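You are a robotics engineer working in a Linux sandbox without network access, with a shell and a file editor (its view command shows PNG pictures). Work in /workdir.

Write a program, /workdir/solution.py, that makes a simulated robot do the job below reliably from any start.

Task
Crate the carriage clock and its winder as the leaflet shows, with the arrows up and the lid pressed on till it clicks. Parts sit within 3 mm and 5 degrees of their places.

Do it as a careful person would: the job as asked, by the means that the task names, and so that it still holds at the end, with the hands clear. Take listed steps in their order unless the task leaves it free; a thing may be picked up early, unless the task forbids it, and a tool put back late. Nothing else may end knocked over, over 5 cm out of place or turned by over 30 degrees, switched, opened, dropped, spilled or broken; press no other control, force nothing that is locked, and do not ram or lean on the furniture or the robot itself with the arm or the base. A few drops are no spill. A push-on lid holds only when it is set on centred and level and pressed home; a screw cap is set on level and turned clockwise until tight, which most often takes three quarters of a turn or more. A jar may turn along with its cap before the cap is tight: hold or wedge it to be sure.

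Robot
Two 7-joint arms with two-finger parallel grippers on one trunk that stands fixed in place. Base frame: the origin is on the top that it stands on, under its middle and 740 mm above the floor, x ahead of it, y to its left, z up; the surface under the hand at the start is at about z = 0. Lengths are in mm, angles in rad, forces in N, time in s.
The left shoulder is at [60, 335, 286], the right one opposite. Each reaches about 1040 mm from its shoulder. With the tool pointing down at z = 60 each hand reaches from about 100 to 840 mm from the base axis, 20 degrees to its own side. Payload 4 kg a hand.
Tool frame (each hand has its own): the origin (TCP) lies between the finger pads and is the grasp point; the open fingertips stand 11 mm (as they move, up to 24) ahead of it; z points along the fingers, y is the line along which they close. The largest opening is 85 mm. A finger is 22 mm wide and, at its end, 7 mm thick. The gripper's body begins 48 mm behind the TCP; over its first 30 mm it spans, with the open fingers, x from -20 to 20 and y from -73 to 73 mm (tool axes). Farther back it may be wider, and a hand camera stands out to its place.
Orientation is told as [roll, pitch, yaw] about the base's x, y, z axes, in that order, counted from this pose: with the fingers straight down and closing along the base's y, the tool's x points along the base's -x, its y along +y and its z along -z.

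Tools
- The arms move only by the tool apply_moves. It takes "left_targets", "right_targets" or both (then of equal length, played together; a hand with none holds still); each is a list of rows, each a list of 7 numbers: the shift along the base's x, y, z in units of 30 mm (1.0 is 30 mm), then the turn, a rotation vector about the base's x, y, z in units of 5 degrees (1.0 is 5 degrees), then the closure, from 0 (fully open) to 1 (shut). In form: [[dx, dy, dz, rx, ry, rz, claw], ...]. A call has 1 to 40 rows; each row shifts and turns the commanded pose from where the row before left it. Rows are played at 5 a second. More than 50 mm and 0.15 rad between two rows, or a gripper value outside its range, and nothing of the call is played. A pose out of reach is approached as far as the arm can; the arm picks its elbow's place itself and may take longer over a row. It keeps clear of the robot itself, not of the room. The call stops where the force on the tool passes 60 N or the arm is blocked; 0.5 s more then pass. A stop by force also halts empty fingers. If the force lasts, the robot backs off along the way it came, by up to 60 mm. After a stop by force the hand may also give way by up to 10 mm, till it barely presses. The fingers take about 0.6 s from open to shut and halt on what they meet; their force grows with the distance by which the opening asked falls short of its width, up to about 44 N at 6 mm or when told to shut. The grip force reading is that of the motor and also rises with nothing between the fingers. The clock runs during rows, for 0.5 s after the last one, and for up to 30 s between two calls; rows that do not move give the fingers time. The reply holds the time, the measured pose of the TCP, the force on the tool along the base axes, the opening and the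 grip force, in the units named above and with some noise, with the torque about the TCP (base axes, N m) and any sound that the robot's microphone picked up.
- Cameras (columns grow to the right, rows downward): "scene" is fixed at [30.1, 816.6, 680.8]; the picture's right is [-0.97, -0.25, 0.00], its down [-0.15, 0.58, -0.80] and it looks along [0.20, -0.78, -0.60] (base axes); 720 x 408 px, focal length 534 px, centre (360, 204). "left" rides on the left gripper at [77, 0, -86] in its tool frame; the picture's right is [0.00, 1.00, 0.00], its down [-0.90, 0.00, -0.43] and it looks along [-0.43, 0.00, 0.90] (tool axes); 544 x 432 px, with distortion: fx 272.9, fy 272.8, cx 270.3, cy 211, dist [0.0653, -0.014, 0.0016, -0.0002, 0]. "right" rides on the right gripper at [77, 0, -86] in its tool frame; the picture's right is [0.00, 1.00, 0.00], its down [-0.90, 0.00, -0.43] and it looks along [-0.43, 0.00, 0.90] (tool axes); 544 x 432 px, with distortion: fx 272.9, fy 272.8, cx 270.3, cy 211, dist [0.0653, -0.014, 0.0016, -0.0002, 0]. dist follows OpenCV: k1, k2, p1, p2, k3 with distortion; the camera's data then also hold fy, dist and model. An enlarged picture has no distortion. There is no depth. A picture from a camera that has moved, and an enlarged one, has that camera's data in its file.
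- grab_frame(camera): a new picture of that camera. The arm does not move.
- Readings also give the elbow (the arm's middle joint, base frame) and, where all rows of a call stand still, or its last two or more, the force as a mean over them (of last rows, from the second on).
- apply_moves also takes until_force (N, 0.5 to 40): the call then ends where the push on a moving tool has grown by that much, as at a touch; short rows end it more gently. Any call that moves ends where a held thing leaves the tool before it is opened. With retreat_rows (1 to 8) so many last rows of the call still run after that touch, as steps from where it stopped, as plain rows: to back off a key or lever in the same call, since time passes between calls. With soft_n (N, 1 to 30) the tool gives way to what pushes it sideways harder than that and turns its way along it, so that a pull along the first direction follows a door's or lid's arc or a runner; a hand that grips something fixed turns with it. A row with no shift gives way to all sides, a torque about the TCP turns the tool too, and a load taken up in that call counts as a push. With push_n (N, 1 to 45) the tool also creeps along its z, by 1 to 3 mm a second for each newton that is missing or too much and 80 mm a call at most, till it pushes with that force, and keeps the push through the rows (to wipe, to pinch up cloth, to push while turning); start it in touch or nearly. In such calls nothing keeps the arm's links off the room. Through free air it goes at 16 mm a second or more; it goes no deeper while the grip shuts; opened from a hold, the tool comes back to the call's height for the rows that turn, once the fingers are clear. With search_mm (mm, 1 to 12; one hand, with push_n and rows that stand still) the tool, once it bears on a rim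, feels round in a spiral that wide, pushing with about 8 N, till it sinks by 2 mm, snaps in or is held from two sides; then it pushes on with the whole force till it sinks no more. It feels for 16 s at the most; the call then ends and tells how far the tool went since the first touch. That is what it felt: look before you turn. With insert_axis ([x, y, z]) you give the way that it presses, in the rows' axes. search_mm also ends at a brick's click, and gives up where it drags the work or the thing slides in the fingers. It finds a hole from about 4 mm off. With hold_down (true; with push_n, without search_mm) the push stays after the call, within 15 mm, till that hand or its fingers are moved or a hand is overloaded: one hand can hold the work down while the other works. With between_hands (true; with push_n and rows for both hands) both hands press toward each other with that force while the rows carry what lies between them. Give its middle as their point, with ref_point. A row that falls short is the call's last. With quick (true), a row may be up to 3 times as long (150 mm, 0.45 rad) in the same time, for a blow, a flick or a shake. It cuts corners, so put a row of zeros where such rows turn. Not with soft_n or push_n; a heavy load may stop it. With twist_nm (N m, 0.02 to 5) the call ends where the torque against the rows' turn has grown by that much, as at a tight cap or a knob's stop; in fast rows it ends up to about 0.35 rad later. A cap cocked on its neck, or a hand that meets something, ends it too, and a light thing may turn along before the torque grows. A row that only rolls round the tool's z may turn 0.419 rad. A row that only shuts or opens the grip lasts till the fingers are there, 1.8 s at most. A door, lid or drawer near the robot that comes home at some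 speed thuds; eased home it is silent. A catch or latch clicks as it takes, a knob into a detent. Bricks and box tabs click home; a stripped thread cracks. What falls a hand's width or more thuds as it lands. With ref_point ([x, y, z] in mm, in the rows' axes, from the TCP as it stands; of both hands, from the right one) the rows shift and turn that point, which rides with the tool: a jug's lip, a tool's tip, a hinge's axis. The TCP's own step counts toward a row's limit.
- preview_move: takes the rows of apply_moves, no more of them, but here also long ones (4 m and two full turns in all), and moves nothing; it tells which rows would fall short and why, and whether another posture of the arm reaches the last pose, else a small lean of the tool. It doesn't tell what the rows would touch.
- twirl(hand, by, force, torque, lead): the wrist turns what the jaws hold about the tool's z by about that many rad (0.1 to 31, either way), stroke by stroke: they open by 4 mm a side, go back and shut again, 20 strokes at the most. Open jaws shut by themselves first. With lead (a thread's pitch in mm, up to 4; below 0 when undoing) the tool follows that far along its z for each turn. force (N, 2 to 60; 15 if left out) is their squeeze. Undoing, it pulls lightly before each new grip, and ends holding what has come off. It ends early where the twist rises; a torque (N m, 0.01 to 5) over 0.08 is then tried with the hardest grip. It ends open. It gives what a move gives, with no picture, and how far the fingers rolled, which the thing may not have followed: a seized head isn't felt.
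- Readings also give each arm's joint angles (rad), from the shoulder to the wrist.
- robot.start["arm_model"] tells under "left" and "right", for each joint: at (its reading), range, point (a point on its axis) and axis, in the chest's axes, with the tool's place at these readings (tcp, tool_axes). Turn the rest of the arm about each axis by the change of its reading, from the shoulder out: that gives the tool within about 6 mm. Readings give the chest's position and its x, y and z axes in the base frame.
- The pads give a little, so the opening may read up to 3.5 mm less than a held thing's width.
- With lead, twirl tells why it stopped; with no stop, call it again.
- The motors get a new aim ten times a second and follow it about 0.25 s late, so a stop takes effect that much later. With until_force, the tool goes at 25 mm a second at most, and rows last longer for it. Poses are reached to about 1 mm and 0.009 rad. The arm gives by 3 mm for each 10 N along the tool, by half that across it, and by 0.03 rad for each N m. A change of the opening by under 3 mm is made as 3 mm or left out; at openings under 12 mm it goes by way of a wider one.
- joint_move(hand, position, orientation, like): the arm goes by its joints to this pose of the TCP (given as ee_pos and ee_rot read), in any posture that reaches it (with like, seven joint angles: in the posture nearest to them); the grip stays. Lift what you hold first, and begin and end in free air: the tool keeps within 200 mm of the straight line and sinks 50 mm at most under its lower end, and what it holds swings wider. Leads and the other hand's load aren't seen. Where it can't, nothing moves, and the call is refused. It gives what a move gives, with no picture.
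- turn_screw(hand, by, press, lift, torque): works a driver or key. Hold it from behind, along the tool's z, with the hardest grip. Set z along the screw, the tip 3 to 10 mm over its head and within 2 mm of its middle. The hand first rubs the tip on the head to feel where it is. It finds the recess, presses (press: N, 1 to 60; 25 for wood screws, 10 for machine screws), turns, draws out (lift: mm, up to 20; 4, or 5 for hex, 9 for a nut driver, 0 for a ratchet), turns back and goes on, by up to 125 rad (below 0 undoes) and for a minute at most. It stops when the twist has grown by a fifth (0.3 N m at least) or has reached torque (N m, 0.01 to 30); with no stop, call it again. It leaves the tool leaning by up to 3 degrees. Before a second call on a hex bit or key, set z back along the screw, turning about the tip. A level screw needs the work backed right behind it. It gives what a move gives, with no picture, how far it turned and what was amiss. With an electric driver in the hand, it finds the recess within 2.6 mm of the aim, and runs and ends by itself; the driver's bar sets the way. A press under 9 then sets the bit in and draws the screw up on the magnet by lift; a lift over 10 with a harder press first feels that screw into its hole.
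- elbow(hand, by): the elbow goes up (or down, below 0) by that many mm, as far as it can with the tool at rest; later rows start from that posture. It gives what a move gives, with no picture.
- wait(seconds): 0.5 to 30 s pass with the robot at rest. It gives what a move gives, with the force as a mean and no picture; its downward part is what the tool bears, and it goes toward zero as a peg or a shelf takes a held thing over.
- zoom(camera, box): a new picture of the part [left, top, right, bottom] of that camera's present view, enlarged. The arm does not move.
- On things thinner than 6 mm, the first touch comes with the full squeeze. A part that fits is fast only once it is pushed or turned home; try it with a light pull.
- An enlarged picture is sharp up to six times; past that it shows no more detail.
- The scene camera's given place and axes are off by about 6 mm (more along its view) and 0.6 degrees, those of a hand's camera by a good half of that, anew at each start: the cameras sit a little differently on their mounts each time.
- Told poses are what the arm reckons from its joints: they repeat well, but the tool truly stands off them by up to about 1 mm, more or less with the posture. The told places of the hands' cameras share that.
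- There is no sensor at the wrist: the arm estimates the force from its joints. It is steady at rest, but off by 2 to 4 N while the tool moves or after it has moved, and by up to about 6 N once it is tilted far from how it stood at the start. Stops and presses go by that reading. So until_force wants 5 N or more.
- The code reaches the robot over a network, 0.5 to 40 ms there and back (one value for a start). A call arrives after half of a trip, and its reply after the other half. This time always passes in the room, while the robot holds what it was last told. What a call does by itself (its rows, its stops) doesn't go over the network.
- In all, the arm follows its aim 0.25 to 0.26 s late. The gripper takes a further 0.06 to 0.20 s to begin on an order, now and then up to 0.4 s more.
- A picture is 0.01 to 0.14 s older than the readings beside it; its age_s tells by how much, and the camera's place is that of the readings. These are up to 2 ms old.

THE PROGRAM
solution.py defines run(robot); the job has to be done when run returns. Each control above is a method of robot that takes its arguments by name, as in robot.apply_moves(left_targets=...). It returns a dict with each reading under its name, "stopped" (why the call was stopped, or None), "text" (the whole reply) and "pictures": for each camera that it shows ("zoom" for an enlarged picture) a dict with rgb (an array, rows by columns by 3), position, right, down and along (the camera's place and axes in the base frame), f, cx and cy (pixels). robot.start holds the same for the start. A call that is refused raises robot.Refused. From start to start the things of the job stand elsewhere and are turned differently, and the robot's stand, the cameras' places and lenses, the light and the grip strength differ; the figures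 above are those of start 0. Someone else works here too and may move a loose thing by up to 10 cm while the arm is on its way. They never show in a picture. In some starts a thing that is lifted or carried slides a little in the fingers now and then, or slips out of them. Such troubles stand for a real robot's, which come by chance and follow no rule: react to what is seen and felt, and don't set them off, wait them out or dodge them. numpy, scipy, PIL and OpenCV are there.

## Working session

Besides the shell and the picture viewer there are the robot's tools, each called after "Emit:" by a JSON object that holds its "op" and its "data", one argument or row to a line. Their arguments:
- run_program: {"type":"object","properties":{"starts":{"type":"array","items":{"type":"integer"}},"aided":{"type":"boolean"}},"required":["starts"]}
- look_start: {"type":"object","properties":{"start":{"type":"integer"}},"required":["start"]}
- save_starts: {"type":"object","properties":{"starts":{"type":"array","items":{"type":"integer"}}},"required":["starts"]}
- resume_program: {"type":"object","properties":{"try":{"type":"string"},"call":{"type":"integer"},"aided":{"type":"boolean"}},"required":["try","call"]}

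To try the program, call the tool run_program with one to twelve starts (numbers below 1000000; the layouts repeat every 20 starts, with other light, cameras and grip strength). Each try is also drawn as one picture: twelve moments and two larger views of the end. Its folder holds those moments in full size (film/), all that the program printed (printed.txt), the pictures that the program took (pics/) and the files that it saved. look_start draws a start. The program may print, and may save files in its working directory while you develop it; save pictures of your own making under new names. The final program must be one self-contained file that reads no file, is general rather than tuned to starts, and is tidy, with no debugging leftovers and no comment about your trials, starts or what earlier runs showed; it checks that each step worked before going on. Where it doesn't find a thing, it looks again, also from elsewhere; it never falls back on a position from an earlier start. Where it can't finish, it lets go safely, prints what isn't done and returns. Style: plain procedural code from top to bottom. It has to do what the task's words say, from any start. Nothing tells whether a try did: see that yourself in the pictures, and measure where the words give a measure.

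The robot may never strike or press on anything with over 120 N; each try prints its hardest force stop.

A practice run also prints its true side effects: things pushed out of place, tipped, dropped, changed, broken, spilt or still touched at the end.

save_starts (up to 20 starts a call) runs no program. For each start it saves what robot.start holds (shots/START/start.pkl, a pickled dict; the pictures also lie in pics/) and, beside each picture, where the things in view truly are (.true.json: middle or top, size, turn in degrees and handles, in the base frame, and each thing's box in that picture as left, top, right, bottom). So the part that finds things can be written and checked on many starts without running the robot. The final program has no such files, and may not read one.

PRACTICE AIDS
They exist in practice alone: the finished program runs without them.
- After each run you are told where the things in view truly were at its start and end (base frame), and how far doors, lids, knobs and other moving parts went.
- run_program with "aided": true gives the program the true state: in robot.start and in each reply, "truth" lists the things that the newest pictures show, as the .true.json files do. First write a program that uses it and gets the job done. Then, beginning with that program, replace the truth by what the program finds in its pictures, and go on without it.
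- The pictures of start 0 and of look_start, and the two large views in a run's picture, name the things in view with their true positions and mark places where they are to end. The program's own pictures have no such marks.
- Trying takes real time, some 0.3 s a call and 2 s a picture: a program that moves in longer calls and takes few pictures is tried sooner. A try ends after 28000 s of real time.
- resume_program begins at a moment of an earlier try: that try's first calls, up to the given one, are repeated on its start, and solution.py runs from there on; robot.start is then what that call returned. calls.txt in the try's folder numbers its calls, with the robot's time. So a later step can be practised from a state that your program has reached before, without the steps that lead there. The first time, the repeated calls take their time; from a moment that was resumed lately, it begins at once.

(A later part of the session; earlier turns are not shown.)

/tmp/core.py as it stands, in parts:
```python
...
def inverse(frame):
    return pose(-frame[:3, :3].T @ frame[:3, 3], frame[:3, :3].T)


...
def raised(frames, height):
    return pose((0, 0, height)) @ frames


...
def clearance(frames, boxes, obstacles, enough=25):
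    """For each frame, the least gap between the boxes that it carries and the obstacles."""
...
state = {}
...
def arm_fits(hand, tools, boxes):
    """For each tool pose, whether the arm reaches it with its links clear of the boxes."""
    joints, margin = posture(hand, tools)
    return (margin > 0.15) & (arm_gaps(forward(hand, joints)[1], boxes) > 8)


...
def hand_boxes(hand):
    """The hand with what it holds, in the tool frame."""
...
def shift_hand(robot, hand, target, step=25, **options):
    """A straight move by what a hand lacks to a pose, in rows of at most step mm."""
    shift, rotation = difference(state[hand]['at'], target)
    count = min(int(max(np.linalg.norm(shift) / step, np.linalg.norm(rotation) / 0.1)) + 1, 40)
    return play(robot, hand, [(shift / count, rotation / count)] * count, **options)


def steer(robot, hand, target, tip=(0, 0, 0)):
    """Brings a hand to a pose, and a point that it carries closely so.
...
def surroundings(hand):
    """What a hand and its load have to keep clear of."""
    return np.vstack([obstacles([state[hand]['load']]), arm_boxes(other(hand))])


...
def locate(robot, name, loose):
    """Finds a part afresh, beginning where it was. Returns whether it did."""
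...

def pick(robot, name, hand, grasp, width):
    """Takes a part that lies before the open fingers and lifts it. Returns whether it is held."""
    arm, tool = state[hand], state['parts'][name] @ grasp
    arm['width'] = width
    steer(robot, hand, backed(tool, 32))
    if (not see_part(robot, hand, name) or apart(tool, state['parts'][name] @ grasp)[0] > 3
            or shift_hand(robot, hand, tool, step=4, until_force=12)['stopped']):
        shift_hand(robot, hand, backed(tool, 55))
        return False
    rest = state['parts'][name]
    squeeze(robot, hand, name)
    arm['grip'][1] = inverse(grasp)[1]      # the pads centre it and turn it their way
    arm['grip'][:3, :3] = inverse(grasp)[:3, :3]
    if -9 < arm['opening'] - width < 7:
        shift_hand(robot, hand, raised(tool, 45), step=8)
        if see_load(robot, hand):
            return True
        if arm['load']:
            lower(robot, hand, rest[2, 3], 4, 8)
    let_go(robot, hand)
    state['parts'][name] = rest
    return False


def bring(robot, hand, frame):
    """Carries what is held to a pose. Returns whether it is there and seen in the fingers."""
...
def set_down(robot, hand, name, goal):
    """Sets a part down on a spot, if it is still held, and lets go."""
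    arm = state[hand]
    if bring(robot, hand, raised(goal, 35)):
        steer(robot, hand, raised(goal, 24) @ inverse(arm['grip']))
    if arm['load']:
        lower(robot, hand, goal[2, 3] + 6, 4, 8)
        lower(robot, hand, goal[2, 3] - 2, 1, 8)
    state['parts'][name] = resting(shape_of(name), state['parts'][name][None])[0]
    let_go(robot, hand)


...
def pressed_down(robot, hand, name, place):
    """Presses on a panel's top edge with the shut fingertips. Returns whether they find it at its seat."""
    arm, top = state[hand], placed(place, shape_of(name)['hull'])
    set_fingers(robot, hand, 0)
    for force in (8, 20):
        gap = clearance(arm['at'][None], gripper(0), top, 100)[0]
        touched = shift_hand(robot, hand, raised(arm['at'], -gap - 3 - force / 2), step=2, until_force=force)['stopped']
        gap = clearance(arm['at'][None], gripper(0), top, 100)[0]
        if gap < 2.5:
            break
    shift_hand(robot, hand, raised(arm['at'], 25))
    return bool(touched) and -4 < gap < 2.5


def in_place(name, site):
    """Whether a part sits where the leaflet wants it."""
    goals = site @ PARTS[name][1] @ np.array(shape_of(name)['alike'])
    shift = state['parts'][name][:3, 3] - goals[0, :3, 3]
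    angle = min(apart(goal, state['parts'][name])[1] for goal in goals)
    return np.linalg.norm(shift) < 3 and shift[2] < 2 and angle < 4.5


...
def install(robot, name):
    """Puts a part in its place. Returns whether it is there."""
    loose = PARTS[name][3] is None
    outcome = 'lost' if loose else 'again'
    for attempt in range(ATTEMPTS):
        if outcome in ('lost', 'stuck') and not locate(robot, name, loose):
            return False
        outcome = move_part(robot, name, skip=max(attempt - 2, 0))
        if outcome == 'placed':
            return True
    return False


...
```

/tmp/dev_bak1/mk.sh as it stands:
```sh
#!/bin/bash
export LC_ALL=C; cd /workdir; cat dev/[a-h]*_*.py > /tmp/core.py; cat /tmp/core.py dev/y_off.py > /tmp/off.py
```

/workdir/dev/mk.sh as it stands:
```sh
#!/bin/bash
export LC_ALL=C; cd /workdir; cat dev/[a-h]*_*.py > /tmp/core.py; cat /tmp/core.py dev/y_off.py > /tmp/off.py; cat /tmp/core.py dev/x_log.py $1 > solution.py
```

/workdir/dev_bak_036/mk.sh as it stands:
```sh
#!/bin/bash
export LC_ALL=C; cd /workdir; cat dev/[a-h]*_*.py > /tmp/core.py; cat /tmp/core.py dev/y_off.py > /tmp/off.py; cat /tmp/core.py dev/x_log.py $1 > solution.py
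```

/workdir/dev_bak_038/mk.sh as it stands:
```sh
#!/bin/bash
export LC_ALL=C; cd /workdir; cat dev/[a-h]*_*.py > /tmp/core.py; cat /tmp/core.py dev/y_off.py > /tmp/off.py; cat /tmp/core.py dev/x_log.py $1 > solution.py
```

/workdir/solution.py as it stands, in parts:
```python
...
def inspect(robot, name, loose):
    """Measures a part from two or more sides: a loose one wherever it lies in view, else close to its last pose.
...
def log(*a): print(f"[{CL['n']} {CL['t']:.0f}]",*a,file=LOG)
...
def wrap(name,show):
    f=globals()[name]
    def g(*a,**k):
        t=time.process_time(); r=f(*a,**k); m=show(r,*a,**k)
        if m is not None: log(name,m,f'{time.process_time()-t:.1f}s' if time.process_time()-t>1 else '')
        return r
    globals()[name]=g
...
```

View /workdir/runs/039_start137/film.png

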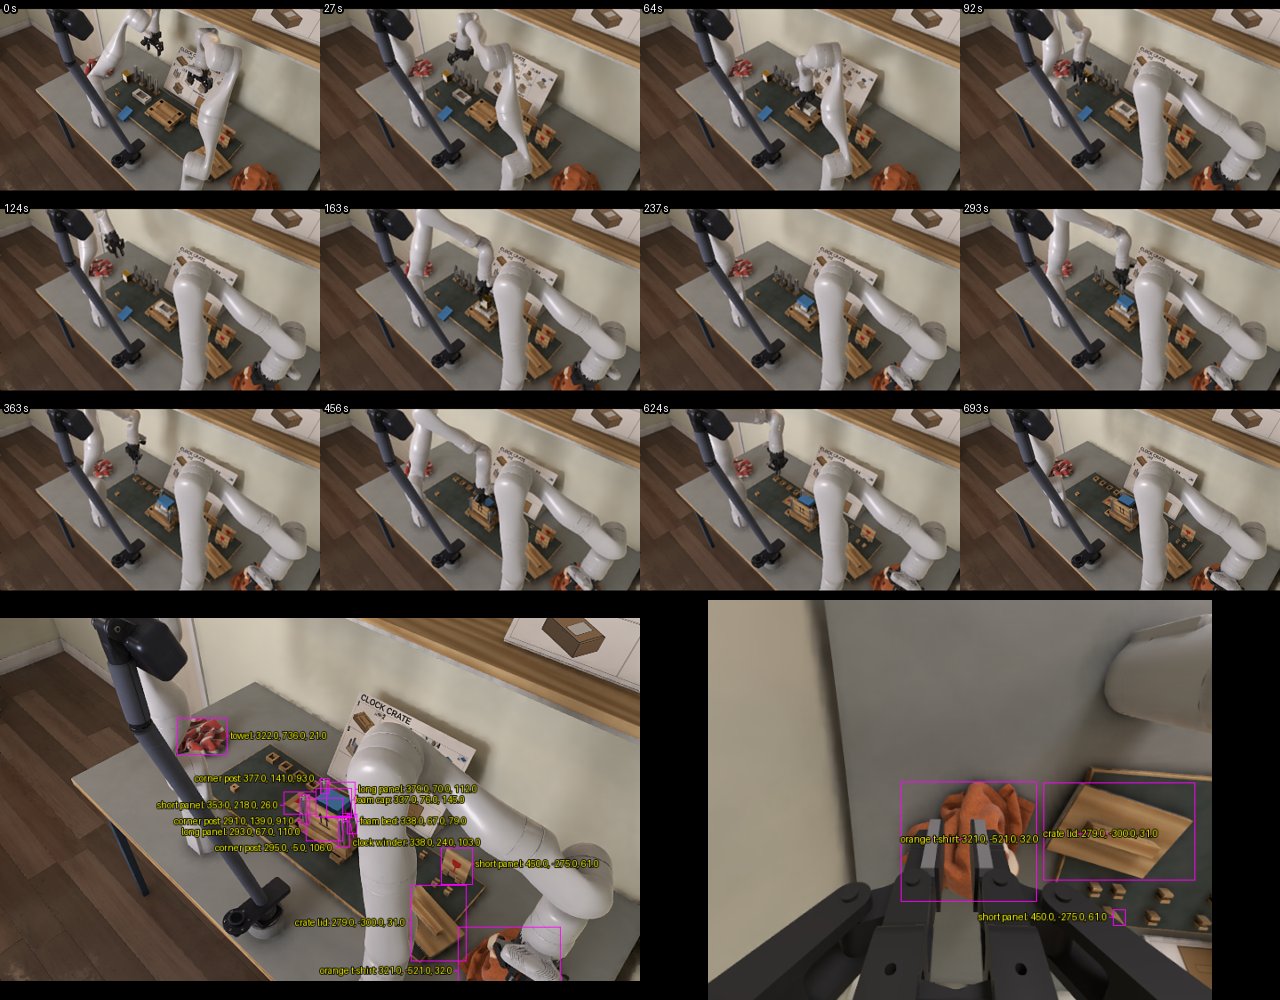

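```bash
cd /workdir; grep -h -B2 "pressed_down" runs/03[69]_*/log.txt | grep "until_force" | sed 's/  */ /g; s/\[ /[/g' | cut -c1-130 | awk 'NR<=90'; dev/odd 039 6
```

```text
[336 434] apply l [13.6 43.4 172. ] F [-0.1, 1.2, 0.9] o 0.0 {'until_force': 8} STOP ["stopped in row 27 (left hand): the force on
[372 476] apply l [12.8 -42.9 172.2] F [2.1, -1.3, 0.5] o 0.0 {'until_force': 8} STOP ["stopped in row 25 (left hand): the force o
[416 538] apply r [-71.9 -0.7 171.5] F [1.5, -0.6, 1.5] o 0.0 {'until_force': 8} STOP ["stopped in row 14 (right hand): the force 
[454 584] apply r [71.7 -0.9 171.3] F [-0.3, -0.7, 0.6] o 0.0 {'until_force': 8} STOP ["stopped in row 16 (right hand): the force 
[320 433] apply l [11.8 42.6 171.7] F [-0.2, 1.4, 0.0] o 0.0 {'until_force': 8} STOP ["stopped in row 26 (left hand): the force on
[359 483] apply l [12.5 -43.1 171.9] F [-0.2, 0.1, 0.6] o 0.0 {'until_force': 8} STOP ["stopped in row 27 (left hand): the force o
[399 536] apply l [-70.5 -0.4 171.7] F [1.7, -1.4, 1.2] o 0.0 {'until_force': 8} STOP ["stopped in row 15 (left hand): the force o
[439 592] apply r [72.7 -1.5 172.4] F [0.7, -0.3, 2.5] o 0.0 {'until_force': 8} STOP ["stopped in row 14 (right hand): the force o
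[402 583] apply l [-12.3 43.4 171.7] F [0.2, 2.1, 1.5] o 0.0 {'until_force': 8} STOP ["stopped in row 26 (left hand): the force on
[438 626] apply l [-12. -42.4 171.7] F [-1.4, 1.4, 1.1] o 0.0 {'until_force': 8} STOP ["stopped in row 27 (left hand): the force o
[474 675] apply l [-71.8 0.3 171.6] F [-0.3, 2.5, 1.9] o 0.0 {'until_force': 8} STOP ["stopped in row 15 (left hand): the force on
[512 723] apply l [72. 0.8 171.7] F [-1.5, 1.9, 1.3] o 0.0 {'until_force': 8} STOP ["stopped in row 13 (left hand): the force on t
[424 534] apply l [13.2 44.5 171.8] F [-0.4, -0.6, 1.9] o 0.0 {'until_force': 8} STOP ["stopped in row 29 (left hand): the force o
[462 588] apply l [-11.3 -41.7 171.6] F [-0.5, -0.7, 1.1] o 0.0 {'until_force': 8} STOP ["stopped in row 26 (left hand): the force
[504 648] apply r [-71.6 -0.9 171.7] F [-1.1, -0.1, 2.7] o 0.0 {'until_force': 8} STOP ["stopped in row 14 (right hand): the force
[542 693] apply r [72. -1. 171.7] F [-1.0, -0.5, 3.1] o 0.0 {'until_force': 8} STOP ["stopped in row 14 (right hand): the force on
[324 434] apply l [14. 43.6 172.1] F [0.1, 2.0, 0.9] o 0.0 {'until_force': 8} STOP ["stopped in row 27 (left hand): the force on t
[363 481] apply l [14. -42.3 171.8] F [0.4, 0.9, 1.6] o 0.0 {'until_force': 8} STOP ["stopped in row 26 (left hand): the force on 
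[402 531] apply l [-71.2 0.3 172.2] F [-1.6, 1.4, 1.8] o 0.0 {'until_force': 8} STOP ["stopped in row 14 (left hand): the force on
[442 587] apply r [70.9 0.4 171.1] F [-2.6, -0.5, 3.4] o 0.0 {'until_force': 8} STOP ["stopped in row 15 (right hand): the force o
[347 486] apply l [-11.6 44.3 171.5] F [1.2, 0.4, 0.6] o 0.0 {'until_force': 8} STOP ["stopped in row 27 (left hand): the force on
[386 532] apply l [-12.2 -42.4 171.9] F [0.4, 1.0, 2.0] o 0.0 {'until_force': 8} STOP ["stopped in row 26 (left hand): the force o
[421 578] apply l [-71.4 0.2 171.6] F [0.7, 1.6, 2.7] o 0.0 {'until_force': 8} STOP ["stopped in row 15 (left hand): the force on 
[455 623] apply l [72. -0.8 171.8] F [0.6, 0.0, 1.5] o 0.0 {'until_force': 8} STOP ["stopped in row 17 (left hand): the force on t
[331 451] apply l [11.9 43.8 171.8] F [1.0, 0.2, 2.0] o 0.0 {'until_force': 8} STOP ["stopped in row 27 (left hand): the force on 
[369 497] apply l [12.4 -43.1 171.7] F [1.1, -0.1, 1.6] o 0.0 {'until_force': 8} STOP ["stopped in row 26 (left hand): the force o
[405 544] apply l [-71.7 1.7 171.8] F [-0.4, -0.9, 0.8] o 0.0 {'until_force': 8} STOP ["stopped in row 15 (left hand): the force o
[441 592] apply l [72.1 -0.5 171.7] F [1.1, -1.1, 1.5] o 0.0 {'until_force': 8} STOP ["stopped in row 14 (left hand): the force on
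[398 539] apply l [13.1 43.6 172. ] F [0.8, 3.2, 2.0] o 0.0 {'until_force': 8} STOP ["stopped in row 27 (left hand): the force on 
[437 585] apply l [13.2 -43. 171.8] F [0.7, 1.2, 2.8] o 0.0 {'until_force': 8} STOP ["stopped in row 28 (left hand): the force on 
[473 631] apply l [-71.4 -1.3 171.9] F [1.3, 1.2, 1.8] o 0.0 {'until_force': 8} STOP ["stopped in row 16 (left hand): the force on
[507 674] apply l [72.7 -0.5 171.8] F [1.3, 1.8, 1.4] o 0.0 {'until_force': 8} STOP ["stopped in row 14 (left hand): the force on 
[338 423] apply l [12.1 43.6 172.4] F [-1.4, 0.9, 2.7] o 0.0 {'until_force': 8} STOP ["stopped in row 27 (left hand): the force on
[377 470] apply l [12.1 -42.8 172.3] F [0.4, 1.8, 2.5] o 0.0 {'until_force': 8} STOP ["stopped in row 26 (left hand): the force on
[417 527] apply r [-74.7 -0.3 171.2] F [1.2, -1.0, 1.8] o 0.0 {'until_force': 8} STOP ["stopped in row 15 (right hand): the force 
[451 567] apply r [69.9 -0.6 171.3] F [0.5, 0.8, 1.2] o 0.0 {'until_force': 8} STOP ["stopped in row 15 (right hand): the force on
[338 429] apply r [13.4 43.5 171.9] F [-0.4, -1.4, 1.2] o 0.0 {'until_force': 8} STOP ["stopped in row 27 (right hand): the force 
[377 476] apply r [13.6 -44.5 171.9] F [0.3, -1.6, 0.9] o 0.0 {'until_force': 8} STOP ["stopped in row 27 (right hand): the force 
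[412 522] apply r [-72.9 0.3 172. ] F [-1.2, -2.0, 1.4] o 0.0 {'until_force': 8} STOP ["stopped in row 13 (right hand): the force 
[450 568] apply r [71.7 -0.1 171.9] F [-1.6, -2.2, 1.2] o 0.0 {'until_force': 8} STOP ["stopped in row 15 (right hand): the force 
[408 565] apply l [-11.9 44.5 171.8] F [0.8, 0.3, 1.8] o 0.0 {'until_force': 8} STOP ["stopped in row 26 (left hand): the force on
[443 608] apply l [-12.2 -42.5 172.1] F [1.4, -1.1, 1.4] o 0.0 {'until_force': 8} STOP ["stopped in row 26 (left hand): the force 
[481 663] apply r [-73.5 0.1 171.8] F [-0.3, -0.3, 1.3] o 0.0 {'until_force': 8} STOP ["stopped in row 15 (right hand): the force 
[519 709] apply r [71.5 0.9 171.8] F [0.0, 0.2, 1.6] o 0.0 {'until_force': 8} STOP ["stopped in row 15 (right hand): the force on 
[342 462] apply l [12.9 44.5 172.2] F [1.2, 2.4, 1.9] o 0.0 {'until_force': 8} STOP ["stopped in row 27 (left hand): the force on 
[379 507] apply l [13.3 -41.3 172.1] F [0.4, -0.1, 3.3] o 0.0 {'until_force': 8} STOP ["stopped in row 25 (left hand): the force o
[416 557] apply l [-70.9 -0.1 172.1] F [0.5, -0.2, -0.1] o 0.0 {'until_force': 8} STOP ["stopped in row 14 (left hand): the force 
[456 614] apply r [71.6 0.2 171.6] F [0.8, 0.1, 1.8] o 0.0 {'until_force': 8} STOP ["stopped in row 15 (right hand): the force on 
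[388 558] apply l [11.1 44.2 171.7] F [0.1, 0.9, 0.8] o 0.0 {'until_force': 8} STOP ["stopped in row 28 (left hand): the force on 
[427 605] apply l [11.7 -42.1 171.8] F [-1.7, -0.9, 1.5] o 0.0 {'until_force': 8} STOP ["stopped in row 27 (left hand): the force 
[470 668] apply r [-71.7 -0.1 171.9] F [-1.7, -0.9, 1.1] o 0.0 {'until_force': 8} STOP ["stopped in row 15 (right hand): the force
[506 711] apply r [71.8 1.2 171.8] F [1.7, 0.7, 2.1] o 0.0 {'until_force': 8} STOP ["stopped in row 15 (right hand): the force on 
[342 458] apply l [12.3 44.9 171.8] F [-1.8, 1.0, 1.0] o 0.0 {'until_force': 8} STOP ["stopped in row 27 (left hand): the force on
[378 502] apply l [13.2 -42.4 172. ] F [-0.8, 0.5, 1.4] o 0.0 {'until_force': 8} STOP ["stopped in row 26 (left hand): the force o
[418 552] apply l [-72. 0. 171.8] F [-1.4, 0.9, 2.2] o 0.0 {'until_force': 8} STOP ["stopped in row 14 (left hand): the force on t
[455 600] apply l [72.8 -1.3 171.9] F [0.1, 0.5, 1.4] o 0.0 {'until_force': 8} STOP ["stopped in row 15 (left hand): the force on 
[330 447] apply l [12.4 44. 171.6] F [0.3, -0.1, 1.7] o 0.0 {'until_force': 8} STOP ["stopped in row 27 (left hand): the force on 
[368 503] apply l [-12.8 -43.3 171.5] F [0.1, 1.6, 1.3] o 0.0 {'until_force': 8} STOP ["stopped in row 27 (left hand): the force o
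[409 560] apply r [-73.5 0.9 171.7] F [-2.6, -1.5, 0.1] o 0.0 {'until_force': 8} STOP ["stopped in row 15 (right hand): the force 
[447 605] apply r [71. 0.6 171.8] F [0.6, -2.2, 0.4] o 0.0 {'until_force': 8} STOP ["stopped in row 15 (right hand): the force on 
[377 524] apply l [12.1 43.2 171.2] F [1.8, -1.4, 3.3] o 0.0 {'until_force': 8} STOP ["stopped in row 28 (left hand): the force on
[416 581] apply l [-12.7 -42.7 171.3] F [1.1, -0.2, 1.4] o 0.0 {'until_force': 8} STOP ["stopped in row 28 (left hand): the force 
[458 641] apply r [-72. -1.6 171.6] F [1.8, -0.9, 1.2] o 0.0 {'until_force': 8} STOP ["stopped in row 15 (right hand): the force o
[496 686] apply r [70.7 -0.6 171.6] F [-0.4, -0.7, 0.8] o 0.0 {'until_force': 8} STOP ["stopped in row 15 (right hand): the force 
[328 432] apply r [12.5 42.7 171.5] F [0.0, -0.5, 0.7] o 0.0 {'until_force': 8} STOP ["stopped in row 27 (right hand): the force o
[368 480] apply r [11.7 -43.6 171.7] F [-1.6, -3.2, -0.9] o 0.0 {'until_force': 8} STOP ["stopped in row 26 (right hand): the forc
[403 526] apply r [-71.7 -0.6 171.5] F [-0.7, -1.6, 1.2] o 0.0 {'until_force': 8} STOP ["stopped in row 15 (right hand): the force
[440 572] apply r [71.5 -1.3 172. ] F [-1.3, -1.7, 0.4] o 0.0 {'until_force': 8} STOP ["stopped in row 15 (right hand): the force 
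[330 422] apply l [13.9 43.7 172.8] F [-1.2, 1.6, 2.3] o 0.0 {'until_force': 8} STOP ["stopped in row 28 (left hand): the force on
[365 465] apply l [14.6 -43. 172.9] F [-0.9, 2.2, 1.5] o 0.0 {'until_force': 8} STOP ["stopped in row 25 (left hand): the force on
[409 527] apply r [-72.5 0.1 171.5] F [-0.8, 1.1, 6.6] o 0.0 {'until_force': 8} 
039_start120 bed:p winder:p clock:p cap:p p1:p p2:p p3:p p4:p far:p near:p left:p right:p lid:p t 625 pics 154 cpu 22
039_start121 bed:p winder:p clock:p cap:p p1:p p2:p p3:p p4:p far:p near:p left:p right:p lid:p t 612 pics 154 cpu 23
039_start123 bed:p winder:p clock:l clock:l clock:p cap:p p1:p p2:p p3:l p3:p p4:p far:p near:p left:p right:p lid:p t 777 pics 177 cpu 33
[299 426] joint l [-227.5 41.9 230.8] F [0.5, 1.1, 1.6] o 9.9 STOP ['stopped (left hand): the held thing left the tool; 
[299 426] travel FAILED 
[306 435] refit #102 inspect v[91, 92] UNSEEN sup [0.19, 0.36, 0.41, 0.38] n 740 d [0. 0.] [-227.5 42.2 73.6 0.4 0.2 -13.4] 
[306 435] inspect -> False 
039_start124 bed:p winder:p clock:a clock:p cap:p p1:p p2:p p3:p p4:p far:p near:p left:p right:p lid:p t 672 pics 158 cpu 20
[18 29] REFUSED joint_move it found no way there; nothing moved
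[18 29] travel FAILED 
[19 29] REFUSED joint_move it found no way there; nothing moved
[19 29] travel FAILED 
[108 167] move_part clock ==> again 
039_start125 bed:p winder:p clock:l clock:l clock:p cap:p p1:p p2:p p3:p p4:p far:p near:p left:p right:p lid:p t 778 pics 171 cpu 35
039_start130 bed:l bed:p winder:p clock:p cap:p p1:p p2:p p3:p p4:p far:p near:p left:p right:p lid:p t 654 pics 161 cpu 23
[41 67] refit #5 see_part v[14] UNSEEN sup [0.04, 0.11, 0.16, 0.17] n 174 d [0. 0.] [-226.7 25.1 28.5 0.1 0.1 -159.8] 
[42 68] pick -> False 
[460 606] REFUSED joint_move it found no way there; nothing moved
[460 606] travel FAILED 
039_start133 bed:p winder:p clock:p cap:p p1:p p2:p p3:p p4:p far:p near:p left:p right:p lid:p t 669 pics 156 cpu 24
[53 100] apply l [-30.4 -0.3 90.2] F [-0.6, 1.3, 2.6] o 53.9 {'until_force': 8} STOP ['stopped in row 9 (left hand): the held thing left the tool; 
039_start134 bed:p winder:p clock:l clock:l clock:p cap:p p1:p p2:p p3:p p4:p far:p near:p left:p right:p lid:p t 739 pics 168 cpu 33
039_start135 bed:p winder:p clock:p cap:p p1:p p2:p p3:p p4:p far:p near:p left:p right:p lid:p t 620 pics 154 cpu 22
[153 230] apply l [-198.2 -192.8 35.7] F [1.0, -0.4, -0.4] o 54.0 STOP ['stopped in row 1 (left hand): the held thing left the tool; 
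039_start137 bed:p winder:p clock:p cap:p p1:p p2:p p3:p p4:p far:p near:p left:l left:l left:s left:s left:s left:s left:s left:s left:s left:s t 693 pics 160 cpu 27
[410 528] pressed_down -> False 
[443 565] apply r [-75.3 -5.4 167.6] F [0.9, 4.5, -1.9] o 5.2 {'until_force': 8} STOP ["stopped in row 5 (right hand): the force on the tool changed b
[444 567] apply r [-75.6 -5.3 167.4] F [0.1, 2.5, -1.2] o 4.8 {'until_force': 8} STOP ["stopped in row 9 (right hand): the force on the tool changed b
[451 576] refit #141 inspect v[143, 144] UNSEEN sup [0.2, 0.53, 0.69, 0.55] n 123 d [0. 0.] [-76.1 -0.3 101.1 0.7 0.1 90.1] 
[451 576] inspect -> False 
[454 580] move_part left panel ==> stuck 
```

```bash
cd /workdir; cp -r dev dev_bak_039; python - <<'E'
import glob
p=glob.glob('dev/h_*.py')[0]; s=open(p).read()
def rep(a,b):
    global s
    assert s.count(a)==1,a
    s=s.replace(a,b)
rep("""        touched = shift_hand(robot, hand, raised(arm['at'], -gap - 3 - force / 2), step=2, until_force=force)['stopped']
""","""        shift_hand(robot, hand, raised(arm['at'], -gap - 6 - force / 2), step=2, until_force=force)
""")
rep("return bool(touched) and -4 < gap < 2.5","return -4 < gap < 2.5")
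rep("""def pick(robot, name, hand, grasp, width):""",'''def headroom(hand, tool):
    """How far a hand has to lift its load from a tool pose to get it clear of the things round it."""
    heights, world = (45, 80, 120), surroundings(hand)
    tools = np.array([raised(tool, height) for height in heights])
    return heights[np.argmax(clearance(tools, hand_boxes(hand), world, 2) + 100 * arm_fits(hand, tools, world))]


def pick(robot, name, hand, grasp, width):''')
rep("shift_hand(robot, hand, raised(tool, 45), step=8)","shift_hand(robot, hand, raised(tool, headroom(hand, tool)), step=8)")
rep("""    if bring(robot, hand, raised(goal, 35)):
        steer(robot, hand, raised(goal, 24) @ inverse(arm['grip']))
""","""    height = headroom(hand, goal @ inverse(arm['grip']))
    if bring(robot, hand, raised(goal, height - 10)):
        steer(robot, hand, raised(goal, height - 21) @ inverse(arm['grip']))
""")
rep("""        if outcome in ('lost', 'stuck') and not locate(robot, name, loose):
            return False
""","""        if outcome in ('lost', 'stuck'):
            if not locate(robot, name, loose):
                return False
            if name != 'lid' and in_place(name, state['crate']):
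                return True
""")
open(p,'w').write(s)
E
bash dev/mk.sh; dev/lg 039_start123 "post 2 ==>" 50 1 | cut -c1-200; dev/lg 039_start130 "." 60 | cut -c1-200
```

```text
[281 404] move_part post 2 ==> placed 
[281 404] plan post 3 n 288 final True left w 20 o 42.0 slant 0/0 goal [72 -43 89.5 0 0 -90.] 
[282 405] apply l [-72.6 43.1 191.4] F [1.3, 0.4, -1.3] o 42.1 
[283 409] joint l [71.7 -43.1 188.5] F [1.8, -0.1, -0.5] o 42.1 
[286 409] fit #97 see_site v[85, 86, 87] sup 0.98 n 235 d [0.92 0.1] [-0.72 0.57 -0.11 0.02 -0.06 -0.08] 
[287 413] joint l [-300.1 100 189.5] F [1.9, -2.5, -1.4] o 42.1 
[288 413] refit #98 see_part v[88] sup [0.98] n 156 d [0.4 0.1] [-300.4 100 77.3 0.1 0 0.] 
[289 414] apply l [-301.1 100.3 165.7] F [1.8, -0.4, -0.4] o 42.1 
[290 415] apply l [-299.5 99.7 166.2] F [2.3, 0.0, -0.2] o 42.1 
[291 416] apply l [-300.5 99.6 166.4] F [1.1, 0.2, 0.0] o 42.1 
[292 417] apply l [-300.4 100 166.2] F [1.4, 0.4, 0.6] o 42.1 
[293 418] apply l [-300.5 100.1 166.7] F [1.9, -0.2, 0.0] o 42.1 
[294 418] refit #99 see_part v[89] sup [0.99] n 154 d [0.1 0.2] [-300.3 100 77.2 0.2 0 -0.1] 
[295 421] apply l [-300.4 99.7 134.] F [1.5, -0.5, 0.1] o 42.1 {'until_force': 12} 
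[296 422] apply l [-300.3 99.6 134.] F [1.6, -0.4, 0.2] o 20.0 
[297 424] apply l [-300.7 99.9 178.8] F [1.3, -0.2, -1.3] o 20.0 
[298 424] refit #100 see_load v[90] sup [0.93, 0.92] n 136 d [0.5 0.2] [-300.7 100 121.8 0.1 0.2 -0.] 
[298 424] pick -> True 
[299 426] joint l [-227.5 41.9 230.8] F [0.5, 1.1, 1.6] o 9.9 STOP ['stopped (left hand): the held thing left the tool; the commanded pose is now the measured one']
[299 426] travel FAILED 
[300 427] apply l [-228.6 42.7 229.2] F [0.0, 0.0, 1.2] o 28.1 
[301 428] apply l [-228.4 41.9 274.6] F [0.7, -1.0, -2.0] o 28.1 
[301 428] move_part post 3 ==> lost 
[302 430] joint l [-165.8 14.8 215.8] F [0.9, -0.1, 0.6] o 28.1 
[303 432] joint l [-163.2 58.8 298.6] F [1.2, -0.7, 0.1] o 28.1 
[305 435] joint l [-194 -15.6 297.9] F [2.2, 0.1, 0.4] o 28.1 
[306 435] refit #102 inspect v[91, 92] UNSEEN sup [0.19, 0.36, 0.41, 0.38] n 740 d [0 0.] [-227.5 42.2 73.6 0.4 0.2 -13.4] 
[306 435] inspect -> False 
[307 437] joint l [-162.7 24.6 298.1] F [0.2, -1.6, -0.4] o 28.1 
[309 440] joint l [-267.1 -13.2 274.7] F [0.4, -0.8, -0.2] o 28.1 
[310 444] joint l [-345.4 73.1 263.2] F [0.6, -0.2, -2.1] o 28.1 
[311 444] search (20, 20, 119) v[93, 94] 0.51 [-247.81 65.24 73.28 0.01 -0.16 170.73] 1.6s
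[311 444] inspect -> True 1.7s
[311 444] plan post 3 n 324 final True left w 20 o 42.0 slant 0/0 goal [72 -43 89.5 0 0 90.] 
[312 446] apply l [-345.2 73.1 263.1] F [0.6, -0.2, -2.1] o 42.1 
[313 449] joint l [-191.6 -49.2 254.3] F [0.9, 0.2, -1.3] o 42.1 
[314 453] joint l [72 -43.2 187.6] F [0.9, 0.8, -0.6] o 42.1 
[317 453] fit #106 see_site v[95, 96, 97] sup 0.98 n 235 d [1.05 0.09] [-0.85 0.59 -0.2 -0.01 -0.03 -0.09] 
[318 456] joint l [-248 64.8 185.5] F [0.8, -0.2, -0.2] o 42.1 
[319 456] refit #107 see_part v[98] sup [1.0] n 180 d [1 0.2] [-247.3 64.4 73.1 -0 -0.1 170.9] 
[320 458] apply l [-247.2 64.3 161.3] F [1.3, -1.6, 0.5] o 42.1 
[321 459] apply l [-246.7 64.5 161.6] F [1.0, -1.5, 0.1] o 42.1 
[322 460] apply l [-247.9 63.9 162.1] F [0.2, -1.2, -0.5] o 42.1 
[323 461] apply l [-247.6 64.2 161.8] F [0.6, -0.3, -0.8] o 42.1 
[324 462] apply l [-246.9 64.4 161.9] F [1.1, 0.2, -0.3] o 42.1 
[325 462] refit #108 see_part v[99] sup [1.0] n 178 d [0.7 0.1] [-247 64.2 72.5 -0.1 0 171.] 
[326 464] apply l [-246.4 64.5 130.2] F [0.8, -0.3, 0.6] o 42.1 {'until_force': 12} 
[327 466] apply l [-246.4 64.6 130.2] F [0.9, -0.3, 0.5] o 20.0 
[328 467] apply l [-247.4 63.8 175.3] F [0.6, -0.7, -1.8] o 20.0 
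[329 467] refit #109 see_load v[100] sup [0.99] n 136 d [0.4 0.3] [-247.8 62.9 117.4 -0.2 -0.3 170.5] 
[5 5] calibrate left True 
[6 5] calibrate right True 
[10 11] search (184, 126, 40) v[3] 0.94 [333.19 178.53 35.23 -0.35 -0.5 -90.06] 
[13 15] fit #0 find_crate v[4] sup 0.97 n 240 d [1.96 0.04] [-1 1.53 33.28 0.02 0.03 0.01] 
[15 18] search (118, 58, 30) v[5] 0.89 [-228.32 24.86 31.16 0.42 2.38 20.38] 
[15 18] search (62, 40, 72) v[5] 0.72 [-343.66 49.98 51.01 -0.63 2.46 12.19] 
[15 18] search (84, 58, 23) v[5] 0.74 [-190.67 -143.68 25.32 0.58 0.44 -12.09] 
[15 18] search (176, 118, 34) v[5] 0.14 [-251.88 91.37 38.99 -3.06 3.52 0.72] 
[18 23] search (176, 118, 34) v[6] 0.00 [176.35 98.35 68.44 -14.96 -1.02 -0.69] 
[20 26] search (176, 118, 34) v[7] 0.74 [322.62 -119.87 31.02 -0.37 0.09 137.73] 
[20 26] fit #1 find_leaflet v[5, 6, 7] sup 0.97 n 73 d [1.25 0.58] [-0.88 253.21 132.92 -27.03 0.51 0.28] 
[26 40] search (118, 58, 30) v[8, 9] 1.06 [-227.8 24.99 29.85 0.41 -0.27 -159.64] 2.6s
[26 40] fit #2 right_way_round v[8, 9] sup 1.00 n 234 d [0.14 0.09] [-227.7 24.97 29.9 0.24 -0.37 -159.58] 
[26 40] inspect -> True 2.9s
[26 40] plan foam bed n 16 final True left w 58 o 72.0 slant 0/0 goal [0 0 69 0 0 0.] 
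[31 51] fit #3 see_site v[10, 11, 12] sup 0.95 n 320 d [0.7 0.06] [-0.44 0.49 -0.25 0.04 0.01 -0.05] 
[35 61] refit #4 see_part v[13] sup [1.0] n 174 d [1.7 0.5] [-226.7 25.1 28.5 0.1 0.1 -159.8] 
[41 67] refit #5 see_part v[14] UNSEEN sup [0.04, 0.11, 0.16, 0.17] n 174 d [0 0.] [-226.7 25.1 28.5 0.1 0.1 -159.8] 
[42 68] pick -> False 
[42 68] move_part foam bed ==> lost 
[46 76] search (118, 58, 30) v[15, 16] 1.01 [-272.8 -50.15 28.7 -0.03 0.16 -160.33] 2.2s
[46 76] fit #9 right_way_round v[15, 16] sup 1.00 n 130 d [0.07 0.04] [-272.79 -50.1 28.65 -0.03 0.2 -160.35] 
[46 76] inspect -> True 2.5s
[46 76] plan foam bed n 50 final True left w 58 o 80.0 slant 0/0 goal [0 0 69 0 0 0.] 
[51 82] fit #10 see_site v[17, 18, 19] sup 0.96 n 299 d [0.61 0.17] [-0.51 0.32 -0.1 0.07 -0.1 -0.13] 
[53 90] refit #11 see_part v[20] sup [1.0] n 152 d [0.3 0.1] [-272.6 -50.2 28.4 -0.1 0.1 -160.4] 
[59 96] refit #12 see_part v[21] sup [1.0] n 170 d [0.5 0.2] [-272.5 -50.6 28.4 0.1 0 -160.3] 
[63 100] refit #13 see_load v[22] sup [0.99] n 170 d [0.2 0.1] [-272.8 -50 73 -0 0.1 -160.4] 
[63 100] pick -> True 
[66 109] refit #14 see_load v[23] sup [0.96] n 171 d [0.2 0.2] [-0.4 -0 92.8 0.3 0 -0.] 
[70 115] lower to 68.9 F [0.2 -0.2 1.6] o 53.5 part [-0.5 -0.2 69.3 0.2 0 -0.] 
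[71 115] refit #15 see_load v[24] sup [0.97] n 162 d [0 0.1] [-0.5 -0.3 69.3 0.1 0 -0.] 
[71 115] slides_in -> True 
[74 117] refit #16 see_part v[25] sup [0.97] n 141 d [0.5 0.2] [-0.7 -0.2 68.7 0.2 -0.1 -0.] 
[74 117] move_part foam bed ==> placed 
[74 117] plan winder n 39 final True left w 24 o 46.0 slant 0/0 goal [47 -0 89 0 0 0.] 
[79 124] fit #17 see_site v[26, 27, 28] sup 0.91 n 210 d [0.71 0.08] [-0.1 -0.57 -0.41 -0.05 -0.05 0.03] 
[81 129] refit #18 see_part v[29] sup [0.99] n 77 d [0.6 0.4] [-345.4 -85.4 42.7 -0.4 0.2 -0.1] 
[87 134] refit #19 see_part v[30] sup [0.97] n 77 d [0.3 0.4] [-345.6 -85.5 42.4 -0.7 0.2 -0.2] 
[91 140] refit #20 see_load v[31] sup [0.94, 0.94] n 81 d [0.5 0.5] [-346.5 -86 88.3 -1 1 -0.1] 
[91 140] pick -> True 
[94 145] refit #22 see_load v[32] sup [0.99] n 100 d [0.2 0.4] [46.7 -0.2 126.8 0.2 0.2 -0.] 
[100 153] lower to 102.6 F [-0.2 1 0.5] o 24.0 part [46.8 -0.4 102.3 0.1 0.2 -0.] 
[101 153] refit #23 see_load v[33] sup [0.95] n 82 d [0.2 0.4] [46.8 -0.6 102.1 -0.3 0.3 0.] 
[102 155] lower to 96.6 F [-2.4 1.3 1.] o 24.0 part [47.2 -0.2 97 -0.3 0.3 0.] 
[103 155] refit #24 see_load v[34] sup [0.96] n 76 d [0.2 0.2] [47.2 -0.1 97.2 -0.1 0.3 -0.] 
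[104 156] lower to 88.6 F [-1.6 0.6 0.8] o 24.0 part [46.9 -0.2 88.4 -0.1 0.3 -0.] 
[104 156] slides_in -> True 
[107 158] refit #26 see_part v[35] sup [0.79, 0.87, 0.83, 0.83] n 78 d [0.9 1.4] [46.8 0.3 88.1 -1.3 0.2 -0.5] 
[107 158] move_part winder ==> placed 
[111 169] search (62, 40, 72) v[36, 37] 0.70 [-340.36 52.09 50.33 -1.29 0.57 -165.92] 2.5s
[111 169] fit #29 right_way_round v[36, 37] sup 0.97 n 117 d [0.41 0.11] [-340.22 51.61 50.22 -0.11 0.3 -166.2] 
[111 169] fit #30 right_way_round v[36, 37] sup 0.51 n 117 d [0.34 0.08] [-340.19 51.38 50.22 0.2 -0.3 13.81] 
[111 169] fit #31 right_way_round v[37] sup 0.59 n 66 d [1.37 0.31] [-340.59 51.86 49.59 -76.14 88.5 118.17] 
[111 169] fit #32 right_way_round v[37] sup 0.53 n 51 d [1.44 0.31] [-340.55 51.74 49.5 76.66 -88.47 -62.35] 
[111 169] fit #33 right_way_round v[36] sup 0.48 n 66 d [0.85 0.13] [-340.57 52.47 49.08 -42.94 -87.94 -123.28] 
[111 169] fit #34 right_way_round v[36] sup 0.53 n 51 d [0.99 0.24] [-340.71 53.4 49.05 45.65 87.85 59.77] 
[111 169] inspect -> True 3.3s
[111 169] plan clock n 4 final True left w 62 o 84.0 slant 0/0 goal [0 0 100 0 0 0.] 
[116 184] fit #35 see_site v[38, 39, 40] sup 0.92 n 360 d [1.33 0.74] [0.22 1.3 -0.17 0.36 -0.06 0.64] 
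```

```bash
cd /workdir; cat > /tmp/again.py <<'E'


_check=check; _seen=set()
def check(robot,hand,name,site,place):
    r=_check(robot,hand,name,site,place)
    if name in ('foam bed','winder','clock','foam cap','post 2','post 3','near panel','left panel') and name not in _seen and r=='placed':
        _seen.add(name); inspect(robot,name,False); log('FORCED again',name); return 'again'
    return r
wrap('headroom',lambda r,*a:r)
E
bash dev/mk.sh /tmp/again.py; tail -12 solution.py
```

```text
    try: _run(Spy(robot))
    finally:
        pickle.dump(FITS,open('fits.pkl','wb')); print(' '.join(CL['res']),'t',round(CL['t']),'pics',CL['v'],'cpu',round(time.process_time()))


_check=check; _seen=set()
def check(robot,hand,name,site,place):
    r=_check(robot,hand,name,site,place)
    if name in ('foam bed','winder','clock','foam cap','post 2','post 3','near panel','left panel') and name not in _seen and r=='placed':
        _seen.add(name); inspect(robot,name,False); log('FORCED again',name); return 'again'
    return r
wrap('headroom',lambda r,*a:r)
```

Emit:
{"op": "run_program", "data": {
  "starts": [137,122,126],
  "aided": true
}}

```text
start 137: the program ran to its end; ended at 966 s after 774 calls; force stops 0; side effects: none; picture: runs/040_start137/film.png
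truly, at the start (base frame, mm): foam bed middle [340.0, 290.0, 29.0], turned -90.0 degrees; carriage clock middle [385.0, 484.0, 50.0], turned -97.0 degrees; clock winder middle [250.0, 425.0, 43.0], turned -90.0 degrees; foam cap middle [175.0, 257.0, 24.0], turned -180.0 degrees; corner post middle [435.0, 250.0, 78.0], turned -90.0 degrees; corner post middle [435.0, 315.0, 78.0], turned -90.0 degrees; corner post middle [435.0, 380.0, 78.0], turned -90.0 degrees; corner post middle [435.0, 445.0, 78.0], turned -90.0 degrees; long panel middle [450.0, -130.0, 61.0], turned -90.0 degrees; short panel middle [450.0, -275.0, 61.0], turned -90.0 degrees; long panel middle [395.0, -130.0, 61.0], turned -90.0 degrees; short panel middle [395.0, -275.0, 61.0], turned -90.0 degrees; crate lid middle [279.0, -300.0, 31.0], turned -104.0 degrees; crate leaflet middle [616.0, 60.0, 133.0], turned -90.0 degrees; crate base middle [335.0, 80.0, 37.0], turned -90.0 degrees; crate job board middle [335.0, 80.0, 15.0], turned -90.0 degrees
truly, at the end (base frame, mm): carriage clock middle [335.0, 79.0, 100.0], turned -90.0 degrees; corner post middle [378.0, 8.0, 90.0], turned -90.0 degrees; corner post middle [378.0, 152.0, 90.0], turned -90.0 degrees; corner post middle [292.0, 8.0, 90.0], turned -90.0 degrees; corner post middle [292.0, 152.0, 90.0], turned -180.0 degrees; long panel middle [292.0, 80.0, 101.0], turned -90.0 degrees; short panel middle [336.0, 8.0, 101.0], turned 0.0 degrees; crate lid middle [335.0, 80.0, 158.0], turned -90.0 degrees; orange t-shirt middle [321.0, -521.0, 32.0], its own corners (two of the hem, then the upper outer ends) [[236.0, -535.0, 2.0], [313.0, -517.0, 1.0], [369.0, -619.0, 1.0], [264.0, -447.0, 1.0]], the middle of its top edge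 [411.0, -549.0, 2.0], 20% lying open; towel middle [322.0, 736.0, 21.0], its own corners [[286.0, 709.0, 3.0], [372.0, 631.0, 3.0], [351.0, 892.0, 5.0], [188.0, 737.0, 4.0]], 30% lying open
The clock is crated and the lid is on.
bed:a bed:p winder:a winder:p clock:a clock:p cap:a cap:p p1:p p2:a p2:p p3:a p3:p p4:p far:p near:a near:s left:a left:p right:p lid:p t 966 pics 248 cpu 27

start 122: the program ran to its end; ended at 991 s after 771 calls; force stops 0; side effects: none; picture: runs/040_start122/film.png
truly, at the start (base frame, mm): foam bed middle [346.0, 306.0, 29.0], turned 126.0 degrees; carriage clock middle [485.0, 382.0, 50.0], turned -100.0 degrees; clock winder middle [250.0, 425.0, 43.0], turned -90.0 degrees; foam cap middle [197.0, 155.0, 26.0], turned 99.0 degrees; corner post middle [435.0, 250.0, 78.0], turned -90.0 degrees; corner post middle [435.0, 315.0, 78.0], turned -90.0 degrees; corner post middle [435.0, 380.0, 78.0], turned -90.0 degrees; corner post middle [435.0, 445.0, 78.0], turned -90.0 degrees; long panel middle [450.0, -130.0, 61.0], turned -90.0 degrees; short panel middle [450.0, -275.0, 61.0], turned -90.0 degrees; long panel middle [395.0, -130.0, 61.0], turned -90.0 degrees; short panel middle [395.0, -275.0, 61.0], turned -90.0 degrees; crate lid middle [239.0, -223.0, 31.0], turned -135.0 degrees; crate leaflet middle [615.0, 80.0, 133.0], turned -90.0 degrees; crate base middle [335.0, 80.0, 37.0], turned -90.0 degrees; crate job board middle [335.0, 80.0, 15.0], turned -90.0 degrees
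truly, at the end (base frame, mm): foam bed middle [334.0, 81.0, 69.0], turned -90.0 degrees; carriage clock middle [334.0, 81.0, 100.0], turned -90.0 degrees; clock winder middle [334.0, 35.0, 89.0], turned -90.0 degrees; foam cap middle [335.0, 82.0, 135.0], turned 89.0 degrees; corner post middle [378.0, 8.0, 90.0], turned -89.0 degrees; corner post middle [378.0, 152.0, 90.0], turned -90.0 degrees; corner post middle [292.0, 8.0, 90.0], turned -90.0 degrees; corner post middle [292.0, 152.0, 90.0], turned 180.0 degrees; long panel middle [292.0, 80.0, 101.0], turned -90.0 degrees; short panel middle [335.0, 7.0, 101.0], turned 0.0 degrees; long panel middle [378.0, 80.0, 101.0], turned -90.0 degrees; short panel middle [335.0, 151.0, 101.0], turned 0.0 degrees; crate lid middle [335.0, 80.0, 158.0], turned -90.0 degrees; orange t-shirt middle [321.0, -520.0, 32.0], its own corners (two of the hem, then the upper outer ends) [[236.0, -535.0, 2.0], [313.0, -517.0, 1.0], [369.0, -619.0, 1.0], [264.0, -447.0, 1.0]], the middle of its top edge [411.0, -548.0, 2.0], 20% lying open; towel middle [322.0, 736.0, 21.0], its own corners [[286.0, 709.0, 3.0], [371.0, 631.0, 3.0], [350.0, 893.0, 5.0], [188.0, 737.0, 4.0]], 30% lying open
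The clock is crated and the lid is on.
bed:a bed:p winder:a winder:p clock:a clock:p cap:l cap:a cap:p p1:p p2:a p2:p p3:a p3:p p4:p far:p near:a near:s near:s left:a left:l right:p lid:p t 991 pics 261 cpu 29

start 126: the program ran to its end; ended at 1080 s after 833 calls; force stops 0; side effects: none; picture: runs/040_start126/film.png
truly, at the start (base frame, mm): foam bed middle [305.0, 332.0, 29.0], turned -88.0 degrees; carriage clock middle [255.0, 629.0, 20.0], turned -155.0 degrees; clock winder middle [200.0, 475.0, 43.0], turned -90.0 degrees; foam cap middle [109.0, 111.0, 20.0], turned 85.0 degrees; corner post middle [385.0, 300.0, 78.0], turned -90.0 degrees; corner post middle [385.0, 365.0, 78.0], turned -90.0 degrees; corner post middle [385.0, 430.0, 78.0], turned -90.0 degrees; corner post middle [385.0, 495.0, 78.0], turned -90.0 degrees; long panel middle [400.0, -80.0, 61.0], turned -90.0 degrees; short panel middle [400.0, -225.0, 61.0], turned -90.0 degrees; long panel middle [345.0, -80.0, 61.0], turned -90.0 degrees; short panel middle [345.0, -225.0, 61.0], turned -90.0 degrees; crate lid middle [141.0, -185.0, 31.0], turned -165.0 degrees; crate base middle [285.0, 130.0, 37.0], turned -90.0 degrees; crate leaflet middle [556.0, 143.0, 133.0], turned -91.0 degrees; crate job board middle [285.0, 130.0, 15.0], turned -90.0 degrees
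truly, at the end (base frame, mm): foam bed middle [284.0, 129.0, 69.0], turned -90.0 degrees; carriage clock middle [285.0, 128.0, 100.0], turned -89.0 degrees; clock winder middle [284.0, 83.0, 89.0], turned -90.0 degrees; foam cap middle [285.0, 128.0, 135.0], turned 91.0 degrees; corner post middle [328.0, 58.0, 90.0], turned -90.0 degrees; corner post middle [328.0, 202.0, 90.0], turned -90.0 degrees; corner post middle [242.0, 58.0, 90.0], turned -180.0 degrees; corner post middle [242.0, 202.0, 90.0], turned -90.0 degrees; long panel middle [242.0, 129.0, 101.0], turned -90.0 degrees; short panel middle [286.0, 58.0, 101.0], turned 0.0 degrees; long panel middle [328.0, 130.0, 101.0], turned -90.0 degrees; crate lid middle [285.0, 130.0, 158.0], turned -90.0 degrees; orange t-shirt middle [271.0, -471.0, 32.0], its own corners (two of the hem, then the upper outer ends) [[186.0, -485.0, 2.0], [263.0, -467.0, 1.0], [319.0, -569.0, 1.0], [214.0, -397.0, 1.0]], the middle of its top edge [361.0, -499.0, 2.0], 20% lying open; towel middle [273.0, 786.0, 21.0], its own corners [[236.0, 759.0, 3.0], [322.0, 681.0, 3.0], [301.0, 942.0, 5.0], [138.0, 787.0, 4.0]], 30% lying open
The clock is crated and the lid is on.
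bed:a bed:p winder:a winder:p clock:l clock:l clock:a clock:p cap:a cap:p p1:p p2:a p2:p p3:a p3:p p4:p far:p near:a near:s left:a left:p right:p lid:p t 1080 pics 262 cpu 39
```

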